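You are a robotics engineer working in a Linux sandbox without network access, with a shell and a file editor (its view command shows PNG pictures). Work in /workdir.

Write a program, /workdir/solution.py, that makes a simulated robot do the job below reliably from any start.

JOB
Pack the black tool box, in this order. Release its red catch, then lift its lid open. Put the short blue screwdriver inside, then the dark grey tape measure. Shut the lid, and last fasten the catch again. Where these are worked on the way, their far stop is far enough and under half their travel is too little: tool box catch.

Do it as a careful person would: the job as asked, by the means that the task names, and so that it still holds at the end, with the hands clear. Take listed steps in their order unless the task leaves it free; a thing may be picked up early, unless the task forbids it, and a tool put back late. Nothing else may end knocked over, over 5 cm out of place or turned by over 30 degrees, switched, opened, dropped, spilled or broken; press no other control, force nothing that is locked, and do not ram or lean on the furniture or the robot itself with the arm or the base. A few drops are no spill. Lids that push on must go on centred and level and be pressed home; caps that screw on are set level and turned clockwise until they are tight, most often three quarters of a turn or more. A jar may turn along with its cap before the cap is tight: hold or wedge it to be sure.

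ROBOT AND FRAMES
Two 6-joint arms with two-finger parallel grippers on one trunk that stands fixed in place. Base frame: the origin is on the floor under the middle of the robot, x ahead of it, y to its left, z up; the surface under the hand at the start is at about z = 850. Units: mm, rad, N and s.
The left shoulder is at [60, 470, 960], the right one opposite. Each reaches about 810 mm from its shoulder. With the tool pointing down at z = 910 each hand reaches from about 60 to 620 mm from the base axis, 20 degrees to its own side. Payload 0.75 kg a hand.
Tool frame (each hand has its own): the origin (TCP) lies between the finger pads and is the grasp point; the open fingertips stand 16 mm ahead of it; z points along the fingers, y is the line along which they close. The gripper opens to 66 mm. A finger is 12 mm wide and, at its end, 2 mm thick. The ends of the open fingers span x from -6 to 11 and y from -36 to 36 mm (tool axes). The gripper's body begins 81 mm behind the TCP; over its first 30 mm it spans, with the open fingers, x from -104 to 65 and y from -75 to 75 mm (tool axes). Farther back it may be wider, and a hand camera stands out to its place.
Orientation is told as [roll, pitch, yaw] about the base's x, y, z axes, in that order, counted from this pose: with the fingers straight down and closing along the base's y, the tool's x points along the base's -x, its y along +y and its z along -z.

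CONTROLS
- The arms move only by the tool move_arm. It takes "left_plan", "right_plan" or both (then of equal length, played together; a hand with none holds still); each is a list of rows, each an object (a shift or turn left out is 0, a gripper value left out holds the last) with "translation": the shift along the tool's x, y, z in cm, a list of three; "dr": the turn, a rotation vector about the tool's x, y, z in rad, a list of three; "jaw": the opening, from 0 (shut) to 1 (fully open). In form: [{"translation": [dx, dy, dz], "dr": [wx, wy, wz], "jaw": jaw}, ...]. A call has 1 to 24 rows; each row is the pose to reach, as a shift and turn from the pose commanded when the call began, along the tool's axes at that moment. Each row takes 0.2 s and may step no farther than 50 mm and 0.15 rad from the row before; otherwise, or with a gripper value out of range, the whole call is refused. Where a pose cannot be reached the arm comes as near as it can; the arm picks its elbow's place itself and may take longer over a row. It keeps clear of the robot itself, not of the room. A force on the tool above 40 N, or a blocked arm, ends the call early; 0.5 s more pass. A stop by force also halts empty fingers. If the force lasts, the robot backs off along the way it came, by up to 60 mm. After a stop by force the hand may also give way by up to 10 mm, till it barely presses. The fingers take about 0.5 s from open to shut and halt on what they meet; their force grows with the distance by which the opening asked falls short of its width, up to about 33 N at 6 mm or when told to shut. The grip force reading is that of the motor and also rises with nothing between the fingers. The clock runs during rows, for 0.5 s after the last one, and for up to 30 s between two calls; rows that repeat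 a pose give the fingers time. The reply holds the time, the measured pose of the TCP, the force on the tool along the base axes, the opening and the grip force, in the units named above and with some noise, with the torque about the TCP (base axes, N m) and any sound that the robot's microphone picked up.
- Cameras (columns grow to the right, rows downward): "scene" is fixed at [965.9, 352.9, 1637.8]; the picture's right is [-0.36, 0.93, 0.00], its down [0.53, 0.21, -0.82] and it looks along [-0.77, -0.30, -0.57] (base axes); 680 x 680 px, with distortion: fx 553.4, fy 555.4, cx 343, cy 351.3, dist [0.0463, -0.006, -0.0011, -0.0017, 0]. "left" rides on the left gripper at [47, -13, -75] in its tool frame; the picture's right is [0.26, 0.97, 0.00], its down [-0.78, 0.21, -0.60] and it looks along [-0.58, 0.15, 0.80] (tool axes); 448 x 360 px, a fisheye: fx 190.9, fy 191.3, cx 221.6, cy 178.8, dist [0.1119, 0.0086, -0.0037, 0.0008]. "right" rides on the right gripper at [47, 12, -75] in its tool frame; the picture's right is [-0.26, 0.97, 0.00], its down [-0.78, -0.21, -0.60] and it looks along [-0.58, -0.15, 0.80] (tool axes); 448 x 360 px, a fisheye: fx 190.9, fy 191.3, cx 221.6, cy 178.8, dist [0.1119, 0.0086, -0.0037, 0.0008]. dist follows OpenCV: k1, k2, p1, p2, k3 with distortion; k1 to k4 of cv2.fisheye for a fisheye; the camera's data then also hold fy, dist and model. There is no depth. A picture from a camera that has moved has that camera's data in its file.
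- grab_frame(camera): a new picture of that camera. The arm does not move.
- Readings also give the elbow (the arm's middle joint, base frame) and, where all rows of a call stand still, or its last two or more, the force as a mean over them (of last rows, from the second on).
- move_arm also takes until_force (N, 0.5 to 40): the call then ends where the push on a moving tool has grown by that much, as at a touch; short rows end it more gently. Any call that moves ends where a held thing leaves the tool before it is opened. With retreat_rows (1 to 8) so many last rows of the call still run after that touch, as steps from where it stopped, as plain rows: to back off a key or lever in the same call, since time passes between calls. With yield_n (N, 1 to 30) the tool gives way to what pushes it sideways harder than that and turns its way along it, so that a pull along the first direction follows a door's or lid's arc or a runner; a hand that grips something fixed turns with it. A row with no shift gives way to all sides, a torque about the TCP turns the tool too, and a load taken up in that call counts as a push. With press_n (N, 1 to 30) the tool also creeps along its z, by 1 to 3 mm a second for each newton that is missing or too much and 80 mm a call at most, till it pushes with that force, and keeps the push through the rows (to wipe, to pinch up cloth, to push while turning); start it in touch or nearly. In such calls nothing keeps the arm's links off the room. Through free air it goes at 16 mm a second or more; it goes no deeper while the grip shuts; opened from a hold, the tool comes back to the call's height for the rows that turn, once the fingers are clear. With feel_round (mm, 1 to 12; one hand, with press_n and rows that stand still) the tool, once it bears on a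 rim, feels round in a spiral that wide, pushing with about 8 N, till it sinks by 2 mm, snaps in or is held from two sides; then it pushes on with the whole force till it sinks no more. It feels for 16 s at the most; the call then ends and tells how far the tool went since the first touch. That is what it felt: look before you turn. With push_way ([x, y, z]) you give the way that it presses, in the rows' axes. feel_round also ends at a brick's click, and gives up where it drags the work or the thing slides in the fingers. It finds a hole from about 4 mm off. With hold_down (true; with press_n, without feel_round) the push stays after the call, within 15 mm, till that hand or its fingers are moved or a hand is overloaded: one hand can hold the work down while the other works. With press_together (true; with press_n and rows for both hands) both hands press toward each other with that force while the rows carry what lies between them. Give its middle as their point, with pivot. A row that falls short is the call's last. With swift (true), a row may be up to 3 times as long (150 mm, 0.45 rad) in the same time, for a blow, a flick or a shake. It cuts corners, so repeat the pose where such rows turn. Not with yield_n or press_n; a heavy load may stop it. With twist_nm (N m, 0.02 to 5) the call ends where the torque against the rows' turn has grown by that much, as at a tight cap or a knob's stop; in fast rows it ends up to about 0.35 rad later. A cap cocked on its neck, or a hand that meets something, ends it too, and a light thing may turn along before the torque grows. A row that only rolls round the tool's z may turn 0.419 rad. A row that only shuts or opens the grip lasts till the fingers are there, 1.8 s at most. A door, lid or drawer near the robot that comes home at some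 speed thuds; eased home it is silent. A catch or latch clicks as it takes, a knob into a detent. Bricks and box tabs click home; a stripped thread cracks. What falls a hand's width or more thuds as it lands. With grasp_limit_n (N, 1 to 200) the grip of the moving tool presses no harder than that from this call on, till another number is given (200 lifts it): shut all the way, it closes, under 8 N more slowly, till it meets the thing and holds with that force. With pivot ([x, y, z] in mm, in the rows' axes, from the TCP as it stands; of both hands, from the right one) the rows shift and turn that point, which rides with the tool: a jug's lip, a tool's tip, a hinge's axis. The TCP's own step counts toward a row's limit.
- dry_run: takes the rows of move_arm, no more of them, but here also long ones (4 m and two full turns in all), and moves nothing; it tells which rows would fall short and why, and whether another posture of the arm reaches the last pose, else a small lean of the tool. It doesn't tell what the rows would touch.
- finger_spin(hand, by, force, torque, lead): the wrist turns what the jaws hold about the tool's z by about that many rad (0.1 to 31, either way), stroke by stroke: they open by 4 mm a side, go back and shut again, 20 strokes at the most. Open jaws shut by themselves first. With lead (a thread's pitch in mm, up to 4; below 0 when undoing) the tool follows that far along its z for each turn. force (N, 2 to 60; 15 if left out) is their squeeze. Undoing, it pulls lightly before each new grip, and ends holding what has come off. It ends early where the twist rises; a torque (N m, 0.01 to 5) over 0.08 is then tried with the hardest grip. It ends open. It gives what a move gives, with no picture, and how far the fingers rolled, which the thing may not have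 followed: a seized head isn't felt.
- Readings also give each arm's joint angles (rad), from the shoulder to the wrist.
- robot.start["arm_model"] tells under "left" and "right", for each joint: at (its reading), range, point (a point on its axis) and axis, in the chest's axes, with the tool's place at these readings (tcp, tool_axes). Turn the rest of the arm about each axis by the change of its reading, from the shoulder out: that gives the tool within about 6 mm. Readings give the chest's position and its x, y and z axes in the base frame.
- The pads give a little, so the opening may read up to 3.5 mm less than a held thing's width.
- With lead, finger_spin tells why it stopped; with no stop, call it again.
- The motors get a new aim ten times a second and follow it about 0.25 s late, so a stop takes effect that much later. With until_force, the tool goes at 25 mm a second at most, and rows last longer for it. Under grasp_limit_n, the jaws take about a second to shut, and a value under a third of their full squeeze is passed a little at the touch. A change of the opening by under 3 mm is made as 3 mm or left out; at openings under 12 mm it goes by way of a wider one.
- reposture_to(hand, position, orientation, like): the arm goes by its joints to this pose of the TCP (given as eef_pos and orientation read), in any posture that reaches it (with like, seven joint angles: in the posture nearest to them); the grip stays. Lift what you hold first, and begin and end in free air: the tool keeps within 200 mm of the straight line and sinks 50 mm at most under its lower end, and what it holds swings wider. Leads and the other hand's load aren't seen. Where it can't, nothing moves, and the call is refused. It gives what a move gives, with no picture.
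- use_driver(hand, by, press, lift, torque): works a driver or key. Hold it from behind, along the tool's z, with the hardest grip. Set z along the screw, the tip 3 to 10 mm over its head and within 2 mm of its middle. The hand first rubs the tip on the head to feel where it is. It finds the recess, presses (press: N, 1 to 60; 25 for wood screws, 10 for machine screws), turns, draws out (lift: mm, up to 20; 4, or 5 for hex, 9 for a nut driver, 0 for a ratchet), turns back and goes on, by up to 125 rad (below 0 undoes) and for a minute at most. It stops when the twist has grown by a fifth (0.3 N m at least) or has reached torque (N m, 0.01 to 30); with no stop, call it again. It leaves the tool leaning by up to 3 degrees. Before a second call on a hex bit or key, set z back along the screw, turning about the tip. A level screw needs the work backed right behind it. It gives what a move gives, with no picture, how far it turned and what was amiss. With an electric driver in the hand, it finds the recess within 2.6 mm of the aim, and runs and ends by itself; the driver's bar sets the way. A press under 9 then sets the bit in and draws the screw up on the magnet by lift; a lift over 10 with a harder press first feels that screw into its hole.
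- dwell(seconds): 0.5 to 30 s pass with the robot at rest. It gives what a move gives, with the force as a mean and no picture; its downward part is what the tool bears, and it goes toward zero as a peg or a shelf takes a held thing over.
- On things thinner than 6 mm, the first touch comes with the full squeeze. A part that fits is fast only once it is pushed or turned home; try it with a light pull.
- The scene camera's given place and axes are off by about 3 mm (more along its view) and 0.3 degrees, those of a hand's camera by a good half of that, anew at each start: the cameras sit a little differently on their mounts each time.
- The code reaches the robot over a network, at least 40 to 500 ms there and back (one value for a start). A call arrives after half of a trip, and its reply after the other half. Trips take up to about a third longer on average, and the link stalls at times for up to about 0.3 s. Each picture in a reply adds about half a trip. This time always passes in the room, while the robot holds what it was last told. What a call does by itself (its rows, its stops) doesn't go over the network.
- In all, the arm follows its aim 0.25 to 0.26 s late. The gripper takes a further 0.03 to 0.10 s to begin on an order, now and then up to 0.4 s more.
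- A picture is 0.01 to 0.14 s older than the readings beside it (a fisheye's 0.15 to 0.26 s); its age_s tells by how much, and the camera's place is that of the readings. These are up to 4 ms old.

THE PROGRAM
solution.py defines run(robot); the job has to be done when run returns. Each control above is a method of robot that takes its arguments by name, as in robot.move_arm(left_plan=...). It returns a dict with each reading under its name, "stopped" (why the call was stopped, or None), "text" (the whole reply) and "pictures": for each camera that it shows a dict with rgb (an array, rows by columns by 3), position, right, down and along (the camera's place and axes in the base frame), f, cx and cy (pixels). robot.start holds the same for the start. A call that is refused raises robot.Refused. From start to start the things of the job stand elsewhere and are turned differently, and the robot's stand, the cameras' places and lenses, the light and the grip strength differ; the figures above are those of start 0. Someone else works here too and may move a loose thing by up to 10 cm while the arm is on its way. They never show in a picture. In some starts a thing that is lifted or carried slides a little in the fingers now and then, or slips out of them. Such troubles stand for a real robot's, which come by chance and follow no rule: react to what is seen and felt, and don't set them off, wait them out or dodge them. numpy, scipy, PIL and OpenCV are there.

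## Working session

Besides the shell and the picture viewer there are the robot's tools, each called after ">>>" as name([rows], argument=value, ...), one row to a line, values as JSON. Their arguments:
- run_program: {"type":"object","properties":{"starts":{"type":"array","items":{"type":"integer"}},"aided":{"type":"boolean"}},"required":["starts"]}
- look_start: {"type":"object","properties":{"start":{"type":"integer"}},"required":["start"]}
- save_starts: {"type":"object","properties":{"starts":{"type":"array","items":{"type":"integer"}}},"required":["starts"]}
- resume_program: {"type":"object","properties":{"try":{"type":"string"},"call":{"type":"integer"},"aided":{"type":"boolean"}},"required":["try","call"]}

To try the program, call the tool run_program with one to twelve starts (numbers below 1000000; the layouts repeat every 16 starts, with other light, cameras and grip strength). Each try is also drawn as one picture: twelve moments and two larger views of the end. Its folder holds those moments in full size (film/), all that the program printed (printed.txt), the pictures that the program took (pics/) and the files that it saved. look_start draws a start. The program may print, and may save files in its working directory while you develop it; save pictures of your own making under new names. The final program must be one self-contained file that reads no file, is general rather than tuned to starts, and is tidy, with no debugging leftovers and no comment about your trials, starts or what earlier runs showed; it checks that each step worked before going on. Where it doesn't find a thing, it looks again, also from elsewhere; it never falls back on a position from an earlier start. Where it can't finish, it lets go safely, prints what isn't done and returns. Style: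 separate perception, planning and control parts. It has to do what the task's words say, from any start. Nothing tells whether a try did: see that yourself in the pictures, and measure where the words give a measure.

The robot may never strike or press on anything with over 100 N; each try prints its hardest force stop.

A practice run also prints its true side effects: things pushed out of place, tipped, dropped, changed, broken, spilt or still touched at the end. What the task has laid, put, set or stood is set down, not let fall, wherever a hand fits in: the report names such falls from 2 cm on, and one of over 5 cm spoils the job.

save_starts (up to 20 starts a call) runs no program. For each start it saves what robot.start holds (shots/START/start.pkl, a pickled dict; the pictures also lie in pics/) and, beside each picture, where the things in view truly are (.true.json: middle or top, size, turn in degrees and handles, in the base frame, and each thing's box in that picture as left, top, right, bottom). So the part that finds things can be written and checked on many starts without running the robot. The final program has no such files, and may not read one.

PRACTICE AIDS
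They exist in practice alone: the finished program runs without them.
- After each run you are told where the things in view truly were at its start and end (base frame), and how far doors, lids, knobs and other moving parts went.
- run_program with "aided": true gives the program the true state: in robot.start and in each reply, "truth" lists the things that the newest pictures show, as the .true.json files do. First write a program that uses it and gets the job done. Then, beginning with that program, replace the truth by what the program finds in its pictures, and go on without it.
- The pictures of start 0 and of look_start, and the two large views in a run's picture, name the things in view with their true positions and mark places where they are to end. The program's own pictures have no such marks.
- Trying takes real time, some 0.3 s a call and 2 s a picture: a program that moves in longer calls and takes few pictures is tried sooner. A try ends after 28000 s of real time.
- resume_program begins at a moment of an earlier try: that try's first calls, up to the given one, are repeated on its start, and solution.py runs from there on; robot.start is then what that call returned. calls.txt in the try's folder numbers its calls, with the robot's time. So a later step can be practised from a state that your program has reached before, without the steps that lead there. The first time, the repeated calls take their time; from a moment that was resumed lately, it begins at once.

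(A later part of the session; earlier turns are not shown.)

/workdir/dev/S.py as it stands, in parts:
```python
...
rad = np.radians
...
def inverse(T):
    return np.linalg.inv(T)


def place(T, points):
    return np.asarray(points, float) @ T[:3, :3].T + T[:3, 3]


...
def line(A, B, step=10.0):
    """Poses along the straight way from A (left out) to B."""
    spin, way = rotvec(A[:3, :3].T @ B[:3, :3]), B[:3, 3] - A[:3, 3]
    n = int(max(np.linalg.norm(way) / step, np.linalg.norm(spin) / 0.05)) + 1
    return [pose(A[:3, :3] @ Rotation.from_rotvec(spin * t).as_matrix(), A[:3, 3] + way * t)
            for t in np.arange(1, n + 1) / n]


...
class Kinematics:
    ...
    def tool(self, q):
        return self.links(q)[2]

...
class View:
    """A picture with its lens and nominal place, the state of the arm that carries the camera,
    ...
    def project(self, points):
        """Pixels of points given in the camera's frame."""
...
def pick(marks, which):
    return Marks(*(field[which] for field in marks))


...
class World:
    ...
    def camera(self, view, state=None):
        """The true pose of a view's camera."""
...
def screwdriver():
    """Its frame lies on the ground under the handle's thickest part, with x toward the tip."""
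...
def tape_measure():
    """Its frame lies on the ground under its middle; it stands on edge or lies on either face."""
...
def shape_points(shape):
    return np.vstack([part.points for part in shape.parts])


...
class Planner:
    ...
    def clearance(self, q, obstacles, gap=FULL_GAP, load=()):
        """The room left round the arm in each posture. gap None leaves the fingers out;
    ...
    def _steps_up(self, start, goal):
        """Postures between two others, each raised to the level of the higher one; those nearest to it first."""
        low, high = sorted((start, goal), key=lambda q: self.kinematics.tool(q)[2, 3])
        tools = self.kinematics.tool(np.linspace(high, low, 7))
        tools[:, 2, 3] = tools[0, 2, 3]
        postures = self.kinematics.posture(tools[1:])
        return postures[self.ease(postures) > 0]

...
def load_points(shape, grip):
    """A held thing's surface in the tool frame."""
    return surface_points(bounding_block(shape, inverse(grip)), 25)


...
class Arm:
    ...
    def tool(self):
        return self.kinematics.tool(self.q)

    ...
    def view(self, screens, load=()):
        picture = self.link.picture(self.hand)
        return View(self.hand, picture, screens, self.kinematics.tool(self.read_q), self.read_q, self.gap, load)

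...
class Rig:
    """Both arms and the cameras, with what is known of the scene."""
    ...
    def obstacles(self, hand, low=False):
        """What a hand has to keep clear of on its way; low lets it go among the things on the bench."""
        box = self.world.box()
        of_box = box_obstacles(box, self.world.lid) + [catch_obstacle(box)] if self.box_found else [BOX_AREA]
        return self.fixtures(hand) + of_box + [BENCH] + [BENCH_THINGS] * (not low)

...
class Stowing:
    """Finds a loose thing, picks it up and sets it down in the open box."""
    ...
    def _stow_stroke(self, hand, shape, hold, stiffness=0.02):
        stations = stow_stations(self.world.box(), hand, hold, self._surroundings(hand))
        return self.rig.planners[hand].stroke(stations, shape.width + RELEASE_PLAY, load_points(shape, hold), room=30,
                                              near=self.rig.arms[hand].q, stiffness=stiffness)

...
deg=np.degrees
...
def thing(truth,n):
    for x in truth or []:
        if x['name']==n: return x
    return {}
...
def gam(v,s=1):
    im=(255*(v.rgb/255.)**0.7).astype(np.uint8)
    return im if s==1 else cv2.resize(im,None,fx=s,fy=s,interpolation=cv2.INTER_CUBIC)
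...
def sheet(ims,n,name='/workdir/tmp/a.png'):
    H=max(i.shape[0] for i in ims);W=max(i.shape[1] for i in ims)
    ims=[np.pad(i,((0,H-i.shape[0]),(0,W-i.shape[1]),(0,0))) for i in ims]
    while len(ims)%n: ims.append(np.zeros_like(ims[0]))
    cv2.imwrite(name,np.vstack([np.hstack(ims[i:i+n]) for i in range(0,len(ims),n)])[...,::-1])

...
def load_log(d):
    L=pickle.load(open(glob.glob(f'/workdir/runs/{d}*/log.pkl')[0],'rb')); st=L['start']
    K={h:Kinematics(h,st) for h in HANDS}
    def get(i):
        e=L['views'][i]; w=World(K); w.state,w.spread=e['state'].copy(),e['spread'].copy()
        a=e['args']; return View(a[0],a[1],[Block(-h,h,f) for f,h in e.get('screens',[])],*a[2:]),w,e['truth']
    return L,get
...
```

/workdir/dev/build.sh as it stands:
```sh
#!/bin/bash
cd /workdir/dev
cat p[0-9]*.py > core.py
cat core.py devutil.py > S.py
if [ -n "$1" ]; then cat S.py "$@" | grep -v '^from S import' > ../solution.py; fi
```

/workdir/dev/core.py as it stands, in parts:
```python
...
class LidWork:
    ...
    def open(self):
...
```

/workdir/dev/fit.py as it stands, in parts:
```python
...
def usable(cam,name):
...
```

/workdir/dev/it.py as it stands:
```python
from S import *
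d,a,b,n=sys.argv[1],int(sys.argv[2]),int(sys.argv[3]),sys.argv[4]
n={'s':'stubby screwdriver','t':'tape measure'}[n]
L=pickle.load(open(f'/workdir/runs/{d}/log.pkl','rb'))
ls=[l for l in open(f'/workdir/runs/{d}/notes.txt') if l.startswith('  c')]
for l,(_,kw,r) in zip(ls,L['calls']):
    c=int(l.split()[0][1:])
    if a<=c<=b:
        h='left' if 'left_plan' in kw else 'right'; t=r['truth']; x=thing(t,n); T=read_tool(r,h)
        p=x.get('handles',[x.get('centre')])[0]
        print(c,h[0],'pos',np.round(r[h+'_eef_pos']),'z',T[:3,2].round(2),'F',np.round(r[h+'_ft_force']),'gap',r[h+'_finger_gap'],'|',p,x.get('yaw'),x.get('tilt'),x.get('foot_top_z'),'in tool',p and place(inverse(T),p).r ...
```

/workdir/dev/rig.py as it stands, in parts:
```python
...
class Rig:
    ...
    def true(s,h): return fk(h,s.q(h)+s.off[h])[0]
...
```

```bash
cd /workdir/dev && sed -n '/stow tape/,/> shut/p' ../runs/012_start43/notes.txt | cut -c1-250 | grep -v view; sed -n '/stow tape/,/> _put/p' ../runs/012_start38/notes.txt | cut -c1-250 | grep -v view | tail -22; python - <<'E'
import json
for x in json.load(open('/workdir/shots/3/pics/000_scene.true.json'))['things']:
    if 'tape' in x['name'] or 'screw' in x['name']: print(x)
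E
```

```text
> stow tape measure
> _find tape measure
  c61 move_arm r rows7 t130 pos[447.0, -446.0, 1111.0] F[-13.0, 1.0, -7.0] gap65.9 g0.1 stop=None   70.0 105.0
  SEE tape [536.0, -304.0, 883.0] -4.0 1 [([523.0, -303.0], 0, 32, 0.61, 0.98)]
> _choose_grip tape measure 
  grip ('right', [[0.0, 0.21, -0.98], [0.0, 0.0, 52.0]])
> _pick tape measure  right 
  c63 move_arm r rows7 t132 pos[536.0, -326.0, 1018.0] F[-18.0, -5.0, -5.0] gap54.0 g0.1 stop=None   70.0 105.0
  SEE tape [536.0, -304.0, 883.0] -4.0 1 [([525.0, -305.0], -2, 32, 0.63, 1.0)]
  c65 move_arm r rows4 t134 pos[534.0, -314.0, 955.0] F[1.0, -0.0, 5.0] gap54.0 g0.1 stop=None   70.0 105.0
  SEE tape [536.0, -304.0, 883.0] -4.0 1 [([526.0, -306.0], -2, 32, 0.66, 1.0)]
  c67 move_arm r rows7 t137 pos[532.0, -302.0, 901.0] F[2.0, -0.0, 6.0] gap54.0 g0.1 stop=None   70.0 105.0
  c68 move_arm r rows2 t138 pos[533.0, -304.0, 897.0] F[-16.0, -4.0, -1.0] gap54.0 g0.0 stop=None   70.0 105.0
  c69 move_arm r rows2 t139 pos[535.0, -304.0, 899.0] F[-17.0, -5.0, -2.0] gap54.0 g0.0 stop=None   70.0 105.0
  c70 move_arm r rows4 t140 pos[536.0, -304.0, 900.0] F[-3.0, -1.0, 4.0] gap32.6 g26.8 stop=None   70.0 105.0
  c71 move_arm r rows7 t142 pos[534.0, -306.0, 964.0] F[0.0, 0.0, -11.0] gap32.6 g27.3 stop=None   70.0 105.0
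> _put 
  c72 move_arm r rows21 t148 pos[477.0, -259.0, 1257.0] F[10.0, 5.0, 2.0] gap32.6 g27.5 stop=None   70.0 105.0
  c73 move_arm r rows21 t152 pos[449.0, -207.0, 1111.0] F[-10.0, -7.0, -10.0] gap0.0 g21.4 stop=stopped in row 16 (right hand): the held thing left the tool; the commanded pose is now the measured one  ['heard: thud'] 70.0 105.0
> _release  
  c74 move_arm r rows4 t154 pos[449.0, -206.0, 1111.0] F[-6.0, -4.0, -6.0] gap45.9 g0.0 stop=None   70.0 105.0
> _find tape measure right 
  SEE tape [447.0, -195.0, 869.0] -75.0 90 []
  c76 move_arm r rows4 t156 pos[410.0, -248.0, 1121.0] F[13.0, 9.0, 9.0] gap65.9 g0.1 stop=None   70.0 105.0
  SEE tape [447.0, -195.0, 869.0] -75.0 90 []
  c78 move_arm r rows7 t159 pos[434.0, -404.0, 1117.0] F[14.0, 4.0, 6.0] gap65.9 g0.1 stop=None   70.0 105.0
  SEE tape [447.0, -195.0, 869.0] -75.0 90 []
  c80 move_arm r rows5 t161 pos[509.0, -370.0, 1103.0] F[-13.0, -5.0, -5.0] gap65.9 g0.1 stop=None   70.0 105.0
  SEE tape [447.0, -195.0, 869.0] -75.0 90 []
  c82 move_arm r rows6 t163 pos[382.0, -373.0, 1117.0] F[14.0, 4.0, 6.0] gap65.9 g0.0 stop=None   70.0 105.0
  SEE tape [447.0, -195.0, 869.0] -75.0 90 []
  c84 move_arm r rows9 t166 pos[480.0, -590.0, 1115.0] F[-12.0, 4.0, -7.0] gap65.9 g0.0 stop=None   70.0 105.0
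  SEE tape [447.0, -195.0, 869.0] -75.0 90 []
  c86 move_arm r rows14 t170 pos[447.0, -187.0, 1117.0] F[-14.0, -11.0, -11.0] gap65.9 g0.0 stop=None   70.0 105.0
  SEE tape [447.0, -195.0, 869.0] -75.0 90 [([435.0, -199.0], -74, 61, 0.3, 1.0)]
> _choose_grip tape measure 
  c88 move_arm r rows12 t174 pos[315.0, -476.0, 1185.0] F[10.0, 1.0, 6.0] gap65.9 g0.0 stop=None   70.0 105.0
  grip None
> shut
  c67 move_arm r rows11 t156 pos[442.0, -314.0, 1008.0] F[17.0, 4.0, 5.0] gap53.7 g0.0 stop=None   70.0 105.0
  SEE tape [458.0, -289.0, 883.0] -124.0 0 [([456.0, -292.0], -120, 32, 0.76, 1.0)]
  c69 move_arm r rows4 t158 pos[450.0, -302.0, 947.0] F[4.0, 1.0, 7.0] gap53.7 g0.1 stop=None   70.0 105.0
  SEE tape [458.0, -289.0, 883.0] -124.0 0 [([455.0, -292.0], -118, 32, 0.73, 1.0)]
  c71 move_arm r rows8 t161 pos[458.0, -288.0, 894.0] F[2.0, -1.0, 5.0] gap53.7 g0.0 stop=None   70.0 105.0
  c72 move_arm r rows4 t163 pos[458.0, -288.0, 894.0] F[6.0, 0.0, 10.0] gap33.0 g23.7 stop=None   70.0 105.0
  c73 move_arm r rows7 t166 pos[457.0, -287.0, 961.0] F[-3.0, -0.0, -1.0] gap0.0 g18.3 stop=stopped in row 7 (right hand): the held thing left the tool; the commanded pose is now the measured one   70.0 105.0
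  c74 move_arm r rows4 t168 pos[457.0, -287.0, 961.0] F[-3.0, -1.0, -2.0] gap54.0 g0.0 stop=None   70.0 105.0
  c75 move_arm r rows8 t170 pos[449.0, -303.0, 1033.0] F[-2.0, 0.0, -9.0] gap54.0 g0.1 stop=None   70.0 105.0
> _find tape measure right 
  SEE tape [458.0, -288.0, 883.0] -117.0 0 [([455.0, -291.0], -106, 32, 0.61, 1.0)]
> _choose_grip tape measure 
  grip ('right', [[-0.26, 0.0, -0.97], [0.0, 0.0, 42.0]])
> _pick tape measure  right 
  c77 move_arm r rows4 t173 pos[448.0, -316.0, 1015.0] F[0.0, 1.0, 6.0] gap54.0 g0.1 stop=None   70.0 105.0
  SEE tape [458.0, -288.0, 883.0] -117.0 0 [([457.0, -292.0], -115, 32, 0.58, 1.0)]
  c79 move_arm r rows4 t175 pos[453.0, -301.0, 948.0] F[3.0, -0.0, 8.0] gap54.0 g0.1 stop=None   70.0 105.0
  SEE tape [458.0, -288.0, 883.0] -117.0 0 [([455.0, -291.0], -111, 32, 0.76, 1.0)]
  c81 move_arm r rows9 t178 pos[457.0, -289.0, 892.0] F[4.0, -0.0, 7.0] gap54.0 g0.1 stop=None   70.0 105.0
  c82 move_arm r rows4 t180 pos[457.0, -289.0, 891.0] F[6.0, -1.0, 10.0] gap32.7 g23.5 stop=None   70.0 105.0
  c83 move_arm r rows7 t182 pos[455.0, -289.0, 954.0] F[-2.0, -0.0, -12.0] gap32.7 g23.9 stop=None   70.0 105.0
> _put 
{'name': 'stubby screwdriver', 'centre': [368.0, 417.0, 866.0], 'size': [95.0, 36.0, 33.0], 'yaw': 153.0, 'tilt': 0, 'foot_top_z': [850.0, 883.0], 'handles': [[391.0, 405.0, 866.0]], 'box': [115, 545, 148, 617]}
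{'name': 'tape measure', 'centre': [406.0, -397.0, 883.0], 'size': [72.0, 32.0, 67.0], 'yaw': 77.0, 'tilt': 1, 'foot_top_z': [850.0, 917.0], 'box': [445, 265, 482, 301]}
```

```bash
cd /workdir/runs/012_start43 && ls . film | head -40; cat printed.txt; python ../../dev/it.py 012_start43 55 60 s 2>/dev/null || (cd ../../dev; python it.py 012_start43 55 60 s); cd ../../dev; python it.py 012_start43 70 75 t;  python it.py 011_start43 56 61 s
```

```text
.:
calls.txt
film
film.png
log.pkl
notes.txt
pics
printed.txt
solution.py

film:
00_0s.png
01_16s.png
02_35s.png
03_49s.png
04_66s.png
05_85s.png
06_108s.png
07_133s.png
08_161s.png
09_180s.png
10_215s.png
11_253s.png
The tool box is packed and fastened.
55 l pos [429. 269. 937.] z [ 0.34 -0.14 -0.93] F [  0.  -1. -11.] gap 34.0 | [434.0, 273.0, 930.0] -23.0 1 [913.0, 947.0] in tool [-1.  5.  8.] box [487.0, -52.0, 912.0]
56 l pos [ 448.  176. 1035.] z [ 0.25 -0.23 -0.94] F [-13.  10.  -7.] gap 34.0 | [453.0, 178.0, 1029.0] -45.0 2 [1010.0, 1047.0] in tool [0. 4. 6.] box [487.0, -52.0, 912.0]
57 l pos [ 440.   94. 1033.] z [ 0.16 -0.31 -0.94] F [ 1. -1.  1.] gap 0.0 | [484.0, 118.0, 871.0] -176.0 135 [831.0, 899.0] in tool [ 59.  48. 151.] box [487.0, -52.0, 912.0]
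58 l pos [ 440.   95. 1033.] z [ 0.16 -0.31 -0.94] F [0. 0. 0.] gap 47.0 | [484.0, 118.0, 871.0] -176.0 135 [831.0, 899.0] in tool [ 59.  48. 151.] box [487.0, -52.0, 912.0]
60 l pos [ 309.  474. 1187.] z [ 0.06 -0.   -1.  ] F [11. -1.  8.] gap 47.0 | [484.0, 118.0, 871.0] -176.0 135 [831.0, 899.0] in tool [-143. -361.  327.] box [487.0, -52.0, 912.0]
70 r pos [ 536. -304.  900.] z [ 0.06  0.17 -0.98] F [-3. -1.  4.] gap 32.6 | [536.0, -303.0, 885.0] -2.0 6 [850.0, 920.0] in tool [ 1. -2. 15.] box [487.0, -52.0, 912.0]
71 r pos [ 534. -306.  964.] z [ 0.05  0.16 -0.99] F [  0.   0. -11.] gap 32.6 | [534.0, -305.0, 948.0] -3.0 5 [913.0, 983.0] in tool [ 0. -2. 15.] box [487.0, -52.0, 912.0]
72 r pos [ 477. -259. 1257.] z [ 0.61  0.21 -0.77] F [10.  5.  2.] gap 32.6 | [490.0, -261.0, 1238.0] 20.0 38 [1189.0, 1288.0] in tool [ 4. -6. 22.] box [487.0, -52.0, 912.0]
73 r pos [ 449. -207. 1111.] z [ 0.22  0.06 -0.97] F [-10.  -7. -10.] gap 0.0 | [447.0, -195.0, 869.0] -75.0 90 [853.0, 885.0] in tool [ 43.  34. 236.] box [486.0, -52.0, 912.0]
74 r pos [ 449. -206. 1111.] z [ 0.22  0.07 -0.97] F [-6. -4. -6.] gap 45.9 | [447.0, -195.0, 869.0] -75.0 90 [853.0, 885.0] in tool [ 44.  33. 236.] box [486.0, -52.0, 912.0]
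56 l pos [427. 267. 874.] z [ 0.34 -0.15 -0.93] F [ -1.   0. -11.] gap 55.1 | [435.0, 272.0, 866.0] -23.0 0 [850.0, 883.0] in tool [-2.  8.  9.] box [488.0, -50.0, 912.0]
57 l pos [427. 266. 874.] z [ 0.34 -0.15 -0.93] F [-2.  1. -4.] gap 34.0 | [435.0, 269.0, 867.0] -21.0 3 [850.0, 884.0] in tool [-3.  5.  9.] box [488.0, -50.0, 912.0]
58 l pos [428. 268. 937.] z [ 0.33 -0.14 -0.93] F [  1.  -1. -12.] gap 34.0 | [435.0, 271.0, 929.0] -21.0 3 [911.0, 947.0] in tool [-3.  5. 10.] box [488.0, -50.0, 912.0]
59 l pos [ 459.  108. 1098.] z [ 0.41 -0.45 -0.79] F [ 3. -3.  3.] gap 0.0 | [40.0, 473.0, 174.0] -46.0 71 [142.0, 200.0] in tool [ 976. -230.  396.] box [488.0, -50.0, 912.0]
60 l pos [ 459.  108. 1098.] z [ 0.41 -0.45 -0.79] F [ 2. -2.  1.] gap 47.0 | [65.0, 432.0, 16.0] -58.0 154 [-23.0, 42.0] in tool [1033. -249.  550.] box [488.0, -50.0, 912.0]
```

View /workdir/runs/012_start43/film.png

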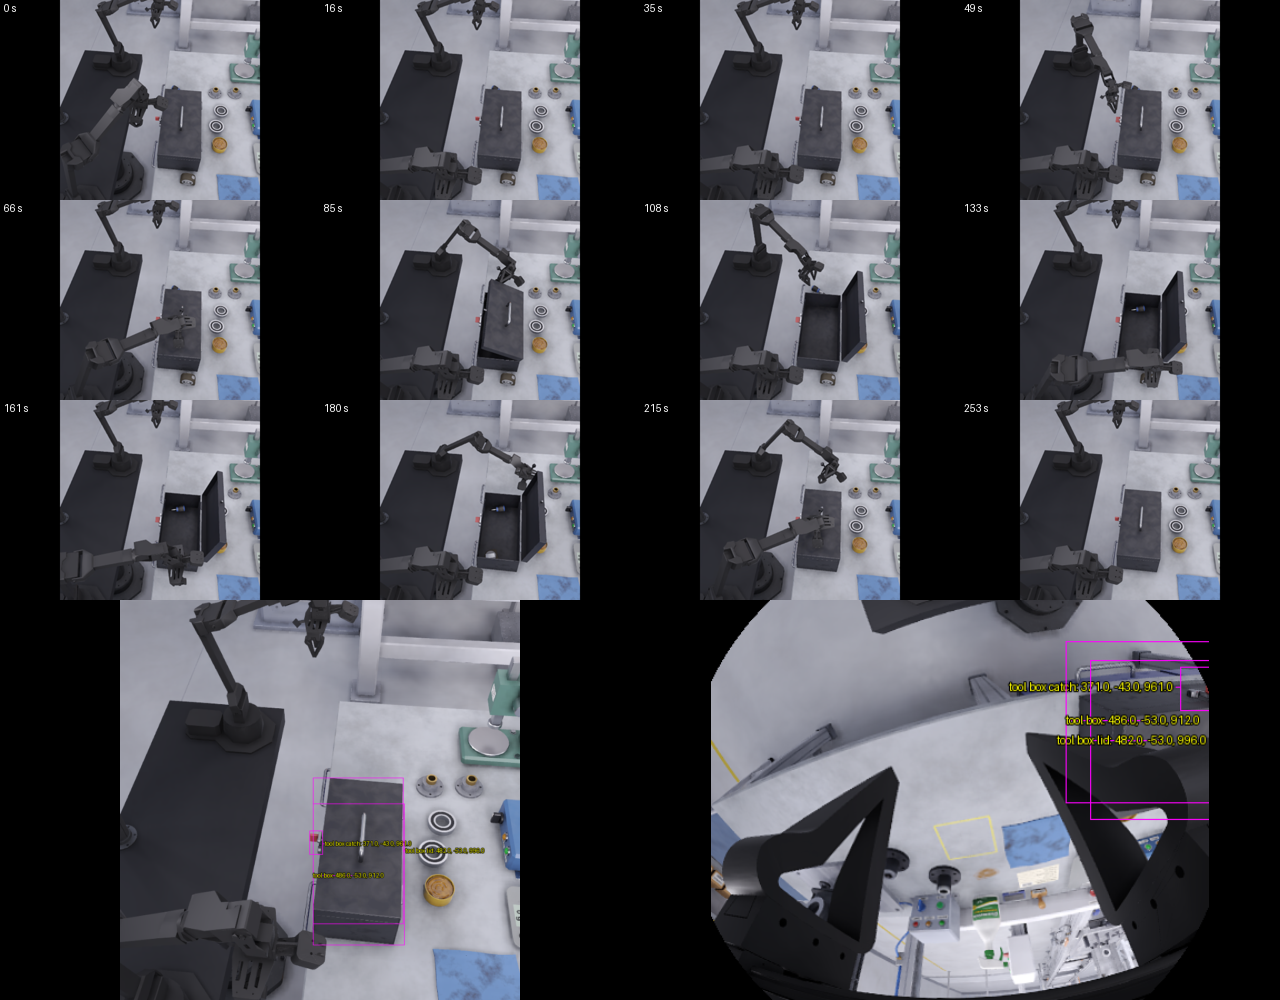

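```bash
cd /workdir/dev && sed -n '/stow tape/,/> shut/p' ../runs/012_start43/notes.txt | grep view | tr '\n' ' '; python - <<'E'
from S import *
L,get=load_log('012_start43')
ims=[]
for i in (19,20,25):
    v,w,t=get(i); im=gam(v,1.3); ims.append(im)
for i in (19,20,25):
    v,w,t=get(i); c=v.colours; ims.append(cv2.resize((np.dstack([c['olive'],c['dark']*.4,c['blue']])*255).astype(np.uint8),None,fx=1.3,fy=1.3))
sheet(ims,3)
E
```

```text
  view 16 right   view 17 right   view 18 right   view 19 right   view 20 right   view 21 right   view 22 right   view 23 right   view 24 right   view 25 right 
```

View /workdir/tmp/a.png

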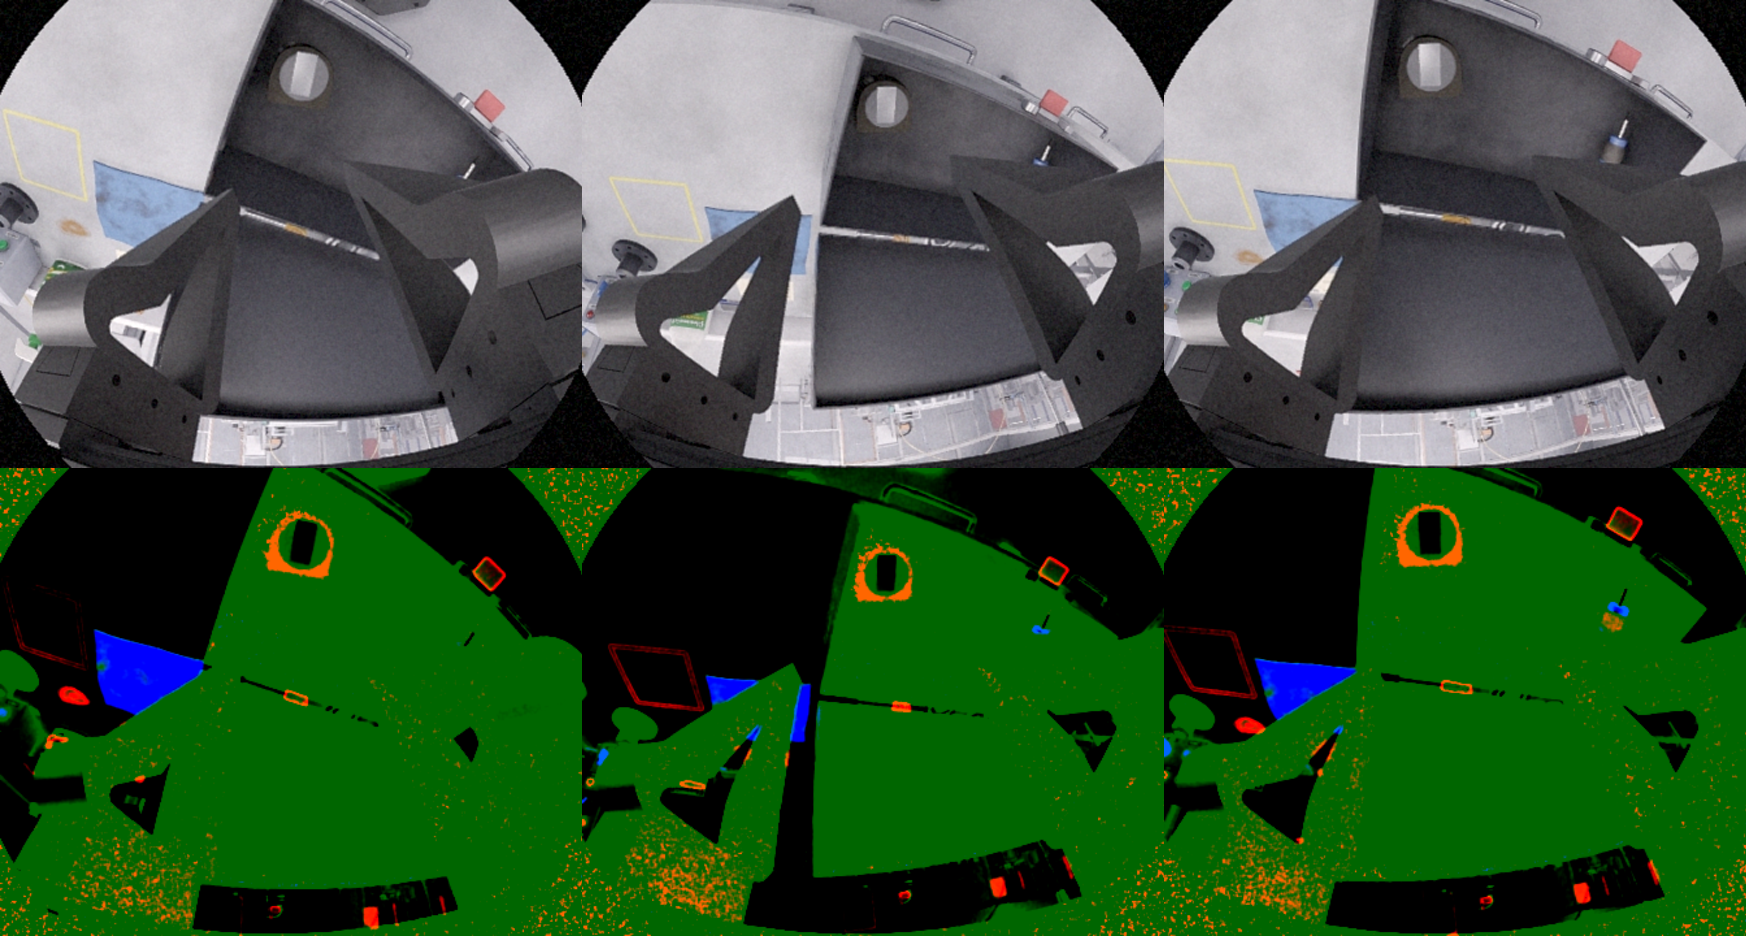

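```bash
cd /workdir/dev && python - <<'E'
from S import *
L,get=load_log('012_start43')
ims=[]
for i in (16,17,22,23):
    v,w,t=get(i); x=thing(t,'tape measure'); print(i,x)
    if not x: continue
    c=np.array(x['centre']); yaw=rad(x['yaw'])
    g=np.stack(np.meshgrid(np.arange(-55,55,.25),np.arange(55,-55,-.25)),-1)
    P=c+g[...,:1]*np.array([np.cos(yaw),np.sin(yaw),0])+g[...,1:]*np.array([-np.sin(yaw),np.cos(yaw),0])+[0,0,13]
    px=v.project(place(inverse(w.camera(v)),P)).astype(np.float32)
    im=cv2.remap((255*(v.rgb/255.)**0.5).astype(np.uint8),px[...,0],px[...,1],cv2.INTER_CUBIC)
    for k in range(-50,51,10):
        a=int((k+55)*4); cv2.line(im,(a,0),(a,8),(255,255,0)); cv2.line(im,(0,a),(8,a),(255,255,0))
    cv2.drawMarker(im,(220,220),(255,0,0),markerSize=10)
    ims.append(im)
sheet(ims,4)
E
```

```text
16 {'name': 'tape measure', 'centre': [536.0, -304.0, 883.0], 'size': [72.0, 32.0, 67.0], 'yaw': -4.0, 'tilt': 1, 'foot_top_z': [850.0, 917.0]}
17 {'name': 'tape measure', 'centre': [536.0, -304.0, 883.0], 'size': [72.0, 32.0, 67.0], 'yaw': -4.0, 'tilt': 1, 'foot_top_z': [850.0, 917.0]}
22 {'name': 'tape measure', 'centre': [447.0, -195.0, 869.0], 'size': [72.0, 32.0, 67.0], 'yaw': -75.0, 'tilt': 90, 'foot_top_z': [853.0, 885.0]}
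23 {'name': 'tape measure', 'centre': [447.0, -195.0, 869.0], 'size': [72.0, 32.0, 67.0], 'yaw': -75.0, 'tilt': 90, 'foot_top_z': [853.0, 885.0]}
```

View /workdir/tmp/a.png

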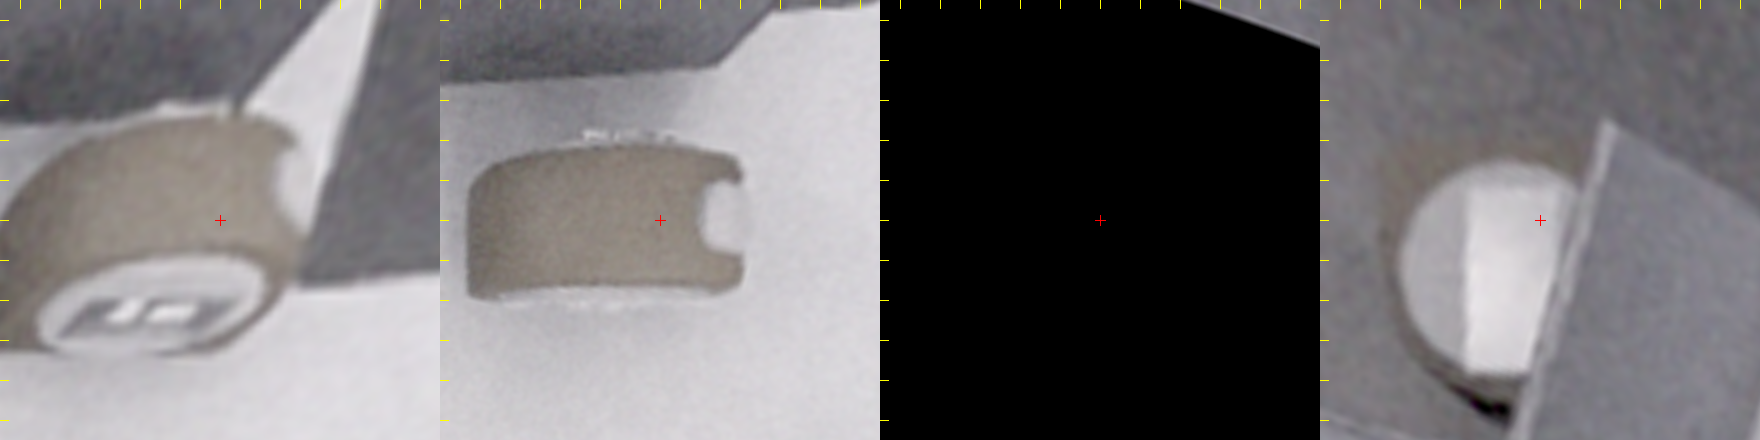

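```bash
cd /workdir/dev && python - <<'E'
from S import *
L,get=load_log('012_start43')
ims=[]
for i in (19,20,24,25):
    v,w,t=get(i)
    c=np.array([436,-200,869.]); yaw=rad(-75)
    g=np.stack(np.meshgrid(np.arange(-55,55,.25),np.arange(55,-55,-.25)),-1)
    P=c+g[...,:1]*np.array([np.cos(yaw),np.sin(yaw),0])+g[...,1:]*np.array([-np.sin(yaw),np.cos(yaw),0])+[0,0,12]
    px=v.project(place(inverse(w.camera(v)),P)).astype(np.float32)
    im=cv2.remap(np.clip(400*(v.rgb/255.)**0.7,0,255).astype(np.uint8),px[...,0],px[...,1],cv2.INTER_CUBIC)
    for k in range(-50,51,10):
        a=int((k+55)*4); cv2.line(im,(a,0),(a,8),(255,255,0)); cv2.line(im,(0,a),(8,a),(255,255,0))
    cv2.drawMarker(im,(220,220),(255,0,0),markerSize=10)
    ims.append(im); print(w.camera(v)[:3,3].round())
sheet(ims,4)
E
```

```text
[ 386. -240. 1176.]
[ 342. -278. 1183.]
[ 422. -552. 1180.]
[ 381. -218. 1181.]
```

View /workdir/tmp/a.png

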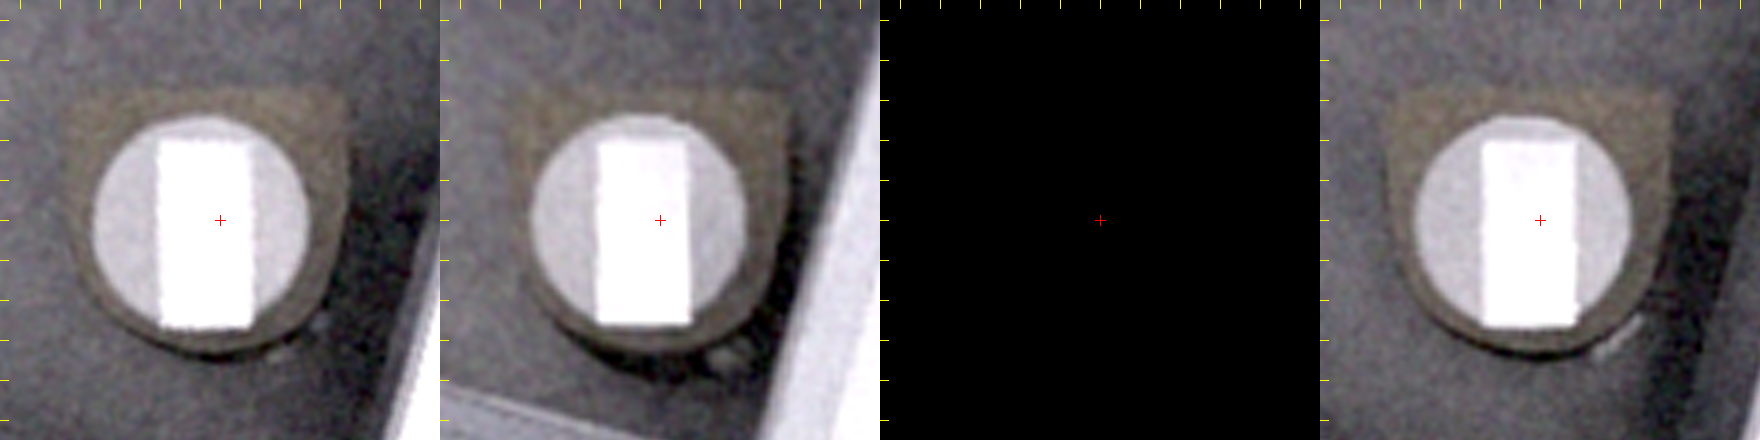

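```bash
cd /workdir/dev && cat > ih.py <<'E'
from S import *
# in-hand pose of the screwdriver from carried views
ims=[]
item=screwdriver(); sh=item.shapes[0]
for p in sorted(glob.glob('/workdir/runs/%s/log.pkl'%sys.argv[1])):
    d=p.split('/')[-2]; L,get=load_log(d)
    for i,e in enumerate(L['views']):
        a=e['args']
        if len(a)>5 and len(a[5])==len(shape_points(sh)):
            v,w,t=get(i); load=a[5]; v=View(a[0],a[1],(),*a[2:5])
            v.usable[:]=1
            im=gam(v,2)[120:560,200:700].copy()
            k=0
            for part in sh.parts:
                pts=load[k:k+len(part.points)]; k+=len(part.points)
                px=v.project(place(inverse(v.mount),pts))
                cv2.polylines(im,[cv2.convexHull(np.round(px*2-[200,120]).astype(np.int32))],True,(255,255,0),1)
            for z in (0,8,16):
                px=v.project(place(inverse(v.mount),np.array([[3,s*17,z] for s in (1,-1)],float)))
                for q in px: cv2.circle(im,tuple(np.round(q*2-[200,120]).astype(int)),2,(255,0,0),-1)
            ims.append(im); break
sheet(ims[:6],3)
E
python ih.py '012_*'
```

```text
(no output)
```

View /workdir/tmp/a.png

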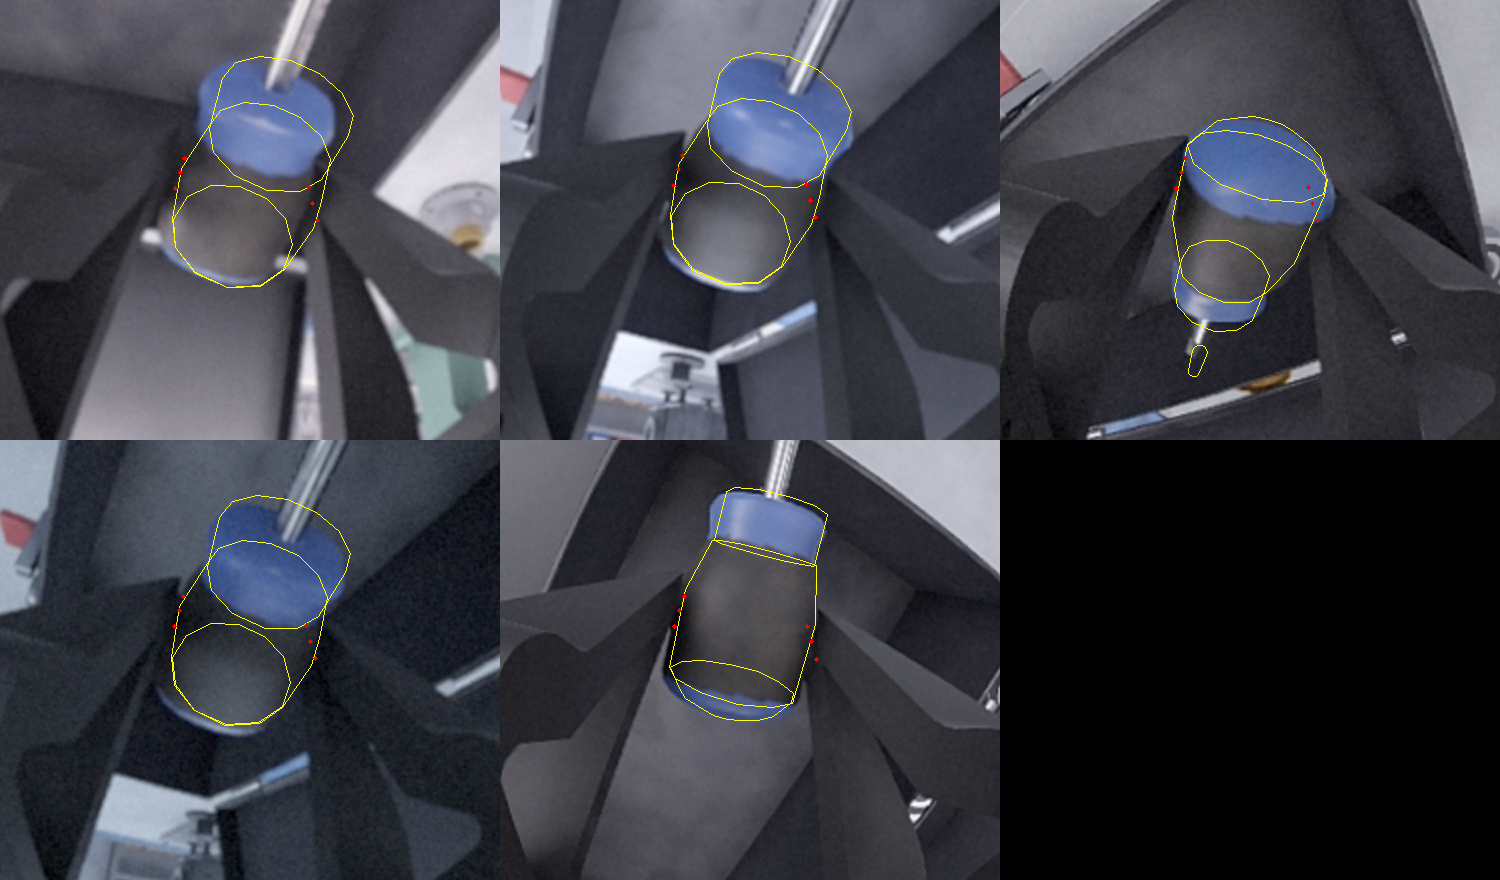

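```bash
cd /workdir/dev && cat >> devutil.py <<'E'
class Fake:
    def __init__(s,st): s.start=st
def rig_at(d,c,view):
    """A rig as it was after call number c, with the estimate of a view."""
    L,get=load_log(d); p=glob.glob(f'/workdir/runs/{d}*/notes.txt')[0]
    ls=[int(l.split()[0][1:]) for l in open(p) if l.startswith('  c')]
    st=dict(L['start']); st.update(L['calls'][ls.index(c)][2]); rig=Rig(Fake(st))
    e=L['views'][view]; rig.world.state,rig.world.spread=e['state'].copy(),e['spread'].copy(); rig.box_found=True
    return rig
E
./build.sh; python - <<'E'
from S import *
rig=rig_at('012_start43',71,18); S_=Stowing(rig); item=tape_measure(); sh=item.shapes[0]
g=[g for g in sh.grips if np.allclose(g.pick[:3,2].round(2),[0,.21,-.98]) and g.pick[2,3]>50]
for gg in g:
    st=S_._stow_stroke('right',sh,gg.hold); P=rig.planners['right']; q0=rig.arms['right'].q; q1=st.postures[0]; k=P.kinematics
    print(st.cost,deg(q0).round(),deg(q1).round(),k.tool(q0)[:3,3].round(),k.tool(q1)[:3,3].round())
    ob=rig.obstacles('right',True); load=load_points(sh,gg.hold)
    print('direct',P.clearance(np.linspace(q0,q1,12),ob,load=load).round())
    for via in P._steps_up(q0,q1):
        print(k.tool(via)[:3,3].round(),P.clearance(np.vstack([np.linspace(q0,via,8),np.linspace(via,q1,8)]),ob,load=load).round())
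E
```

```text
1.7474835035409004 [15. 26. 73. 11. 79. 15.] [36. 19. 63.  0. 97. -9.] [ 525. -308.  966.] [ 427. -204. 1062.]
direct [14.  5.  3. -1. -1. -1.  1.  3. 12. 21. 31. 41.]
[ 446. -217. 1062.] [14.  1. -1. -1.  1. 11. 25. 39. 39. 39. 40. 40. 40. 41. 41. 41.]
[ 464. -232. 1062.] [14.  4.  2. -1. -1. 12. 25. 39. 39. 39. 39. 39. 39. 40. 40. 41.]
[ 481. -249. 1062.] [14.  7.  8. -1.  2. 13. 25. 37. 37. 39. 39. 39. 39. 39. 40. 41.]
[ 497. -267. 1062.] [14. 10. 15.  8.  3. 12. 18. 25. 25. 30. 39. 39. 39. 39. 40. 41.]
[ 512. -287. 1062.] [14. 13. 17. 18. 15. 20. 21. 20. 20. 24. 29. 39. 38. 39. 39. 41.]
[ 525. -308. 1062.] [14. 16. 21. 25. 26. 31. 40. 45. 45. 25. 25. 31. 38. 38. 39. 41.]
1.7474835035409004 [15. 26. 73. 11. 79. 15.] [36. 19. 63.  0. 97. -9.] [ 525. -308.  966.] [ 427. -204. 1062.]
direct [14.  5.  3. -1. -1. -1.  0.  3. 12. 21. 31. 41.]
[ 446. -217. 1062.] [14.  1. -1. -1.  1. 11. 25. 39. 39. 39. 40. 40. 40. 41. 41. 41.]
[ 464. -232. 1062.] [14.  4.  1. -1. -1. 12. 25. 39. 39. 39. 39. 39. 39. 40. 41. 41.]
[ 481. -249. 1062.] [14.  7.  8. -1.  2. 13. 25. 37. 37. 39. 39. 39. 39. 39. 40. 41.]
[ 497. -267. 1062.] [14. 10. 15.  7.  3. 12. 18. 25. 25. 30. 39. 39. 39. 39. 40. 41.]
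[ 512. -287. 1062.] [14. 13. 17. 18. 15. 20. 21. 20. 20. 24. 29. 39. 38. 39. 39. 41.]
[ 525. -308. 1062.] [14. 16. 21. 25. 26. 31. 40. 44. 44. 25. 25. 31. 38. 38. 39. 41.]
```

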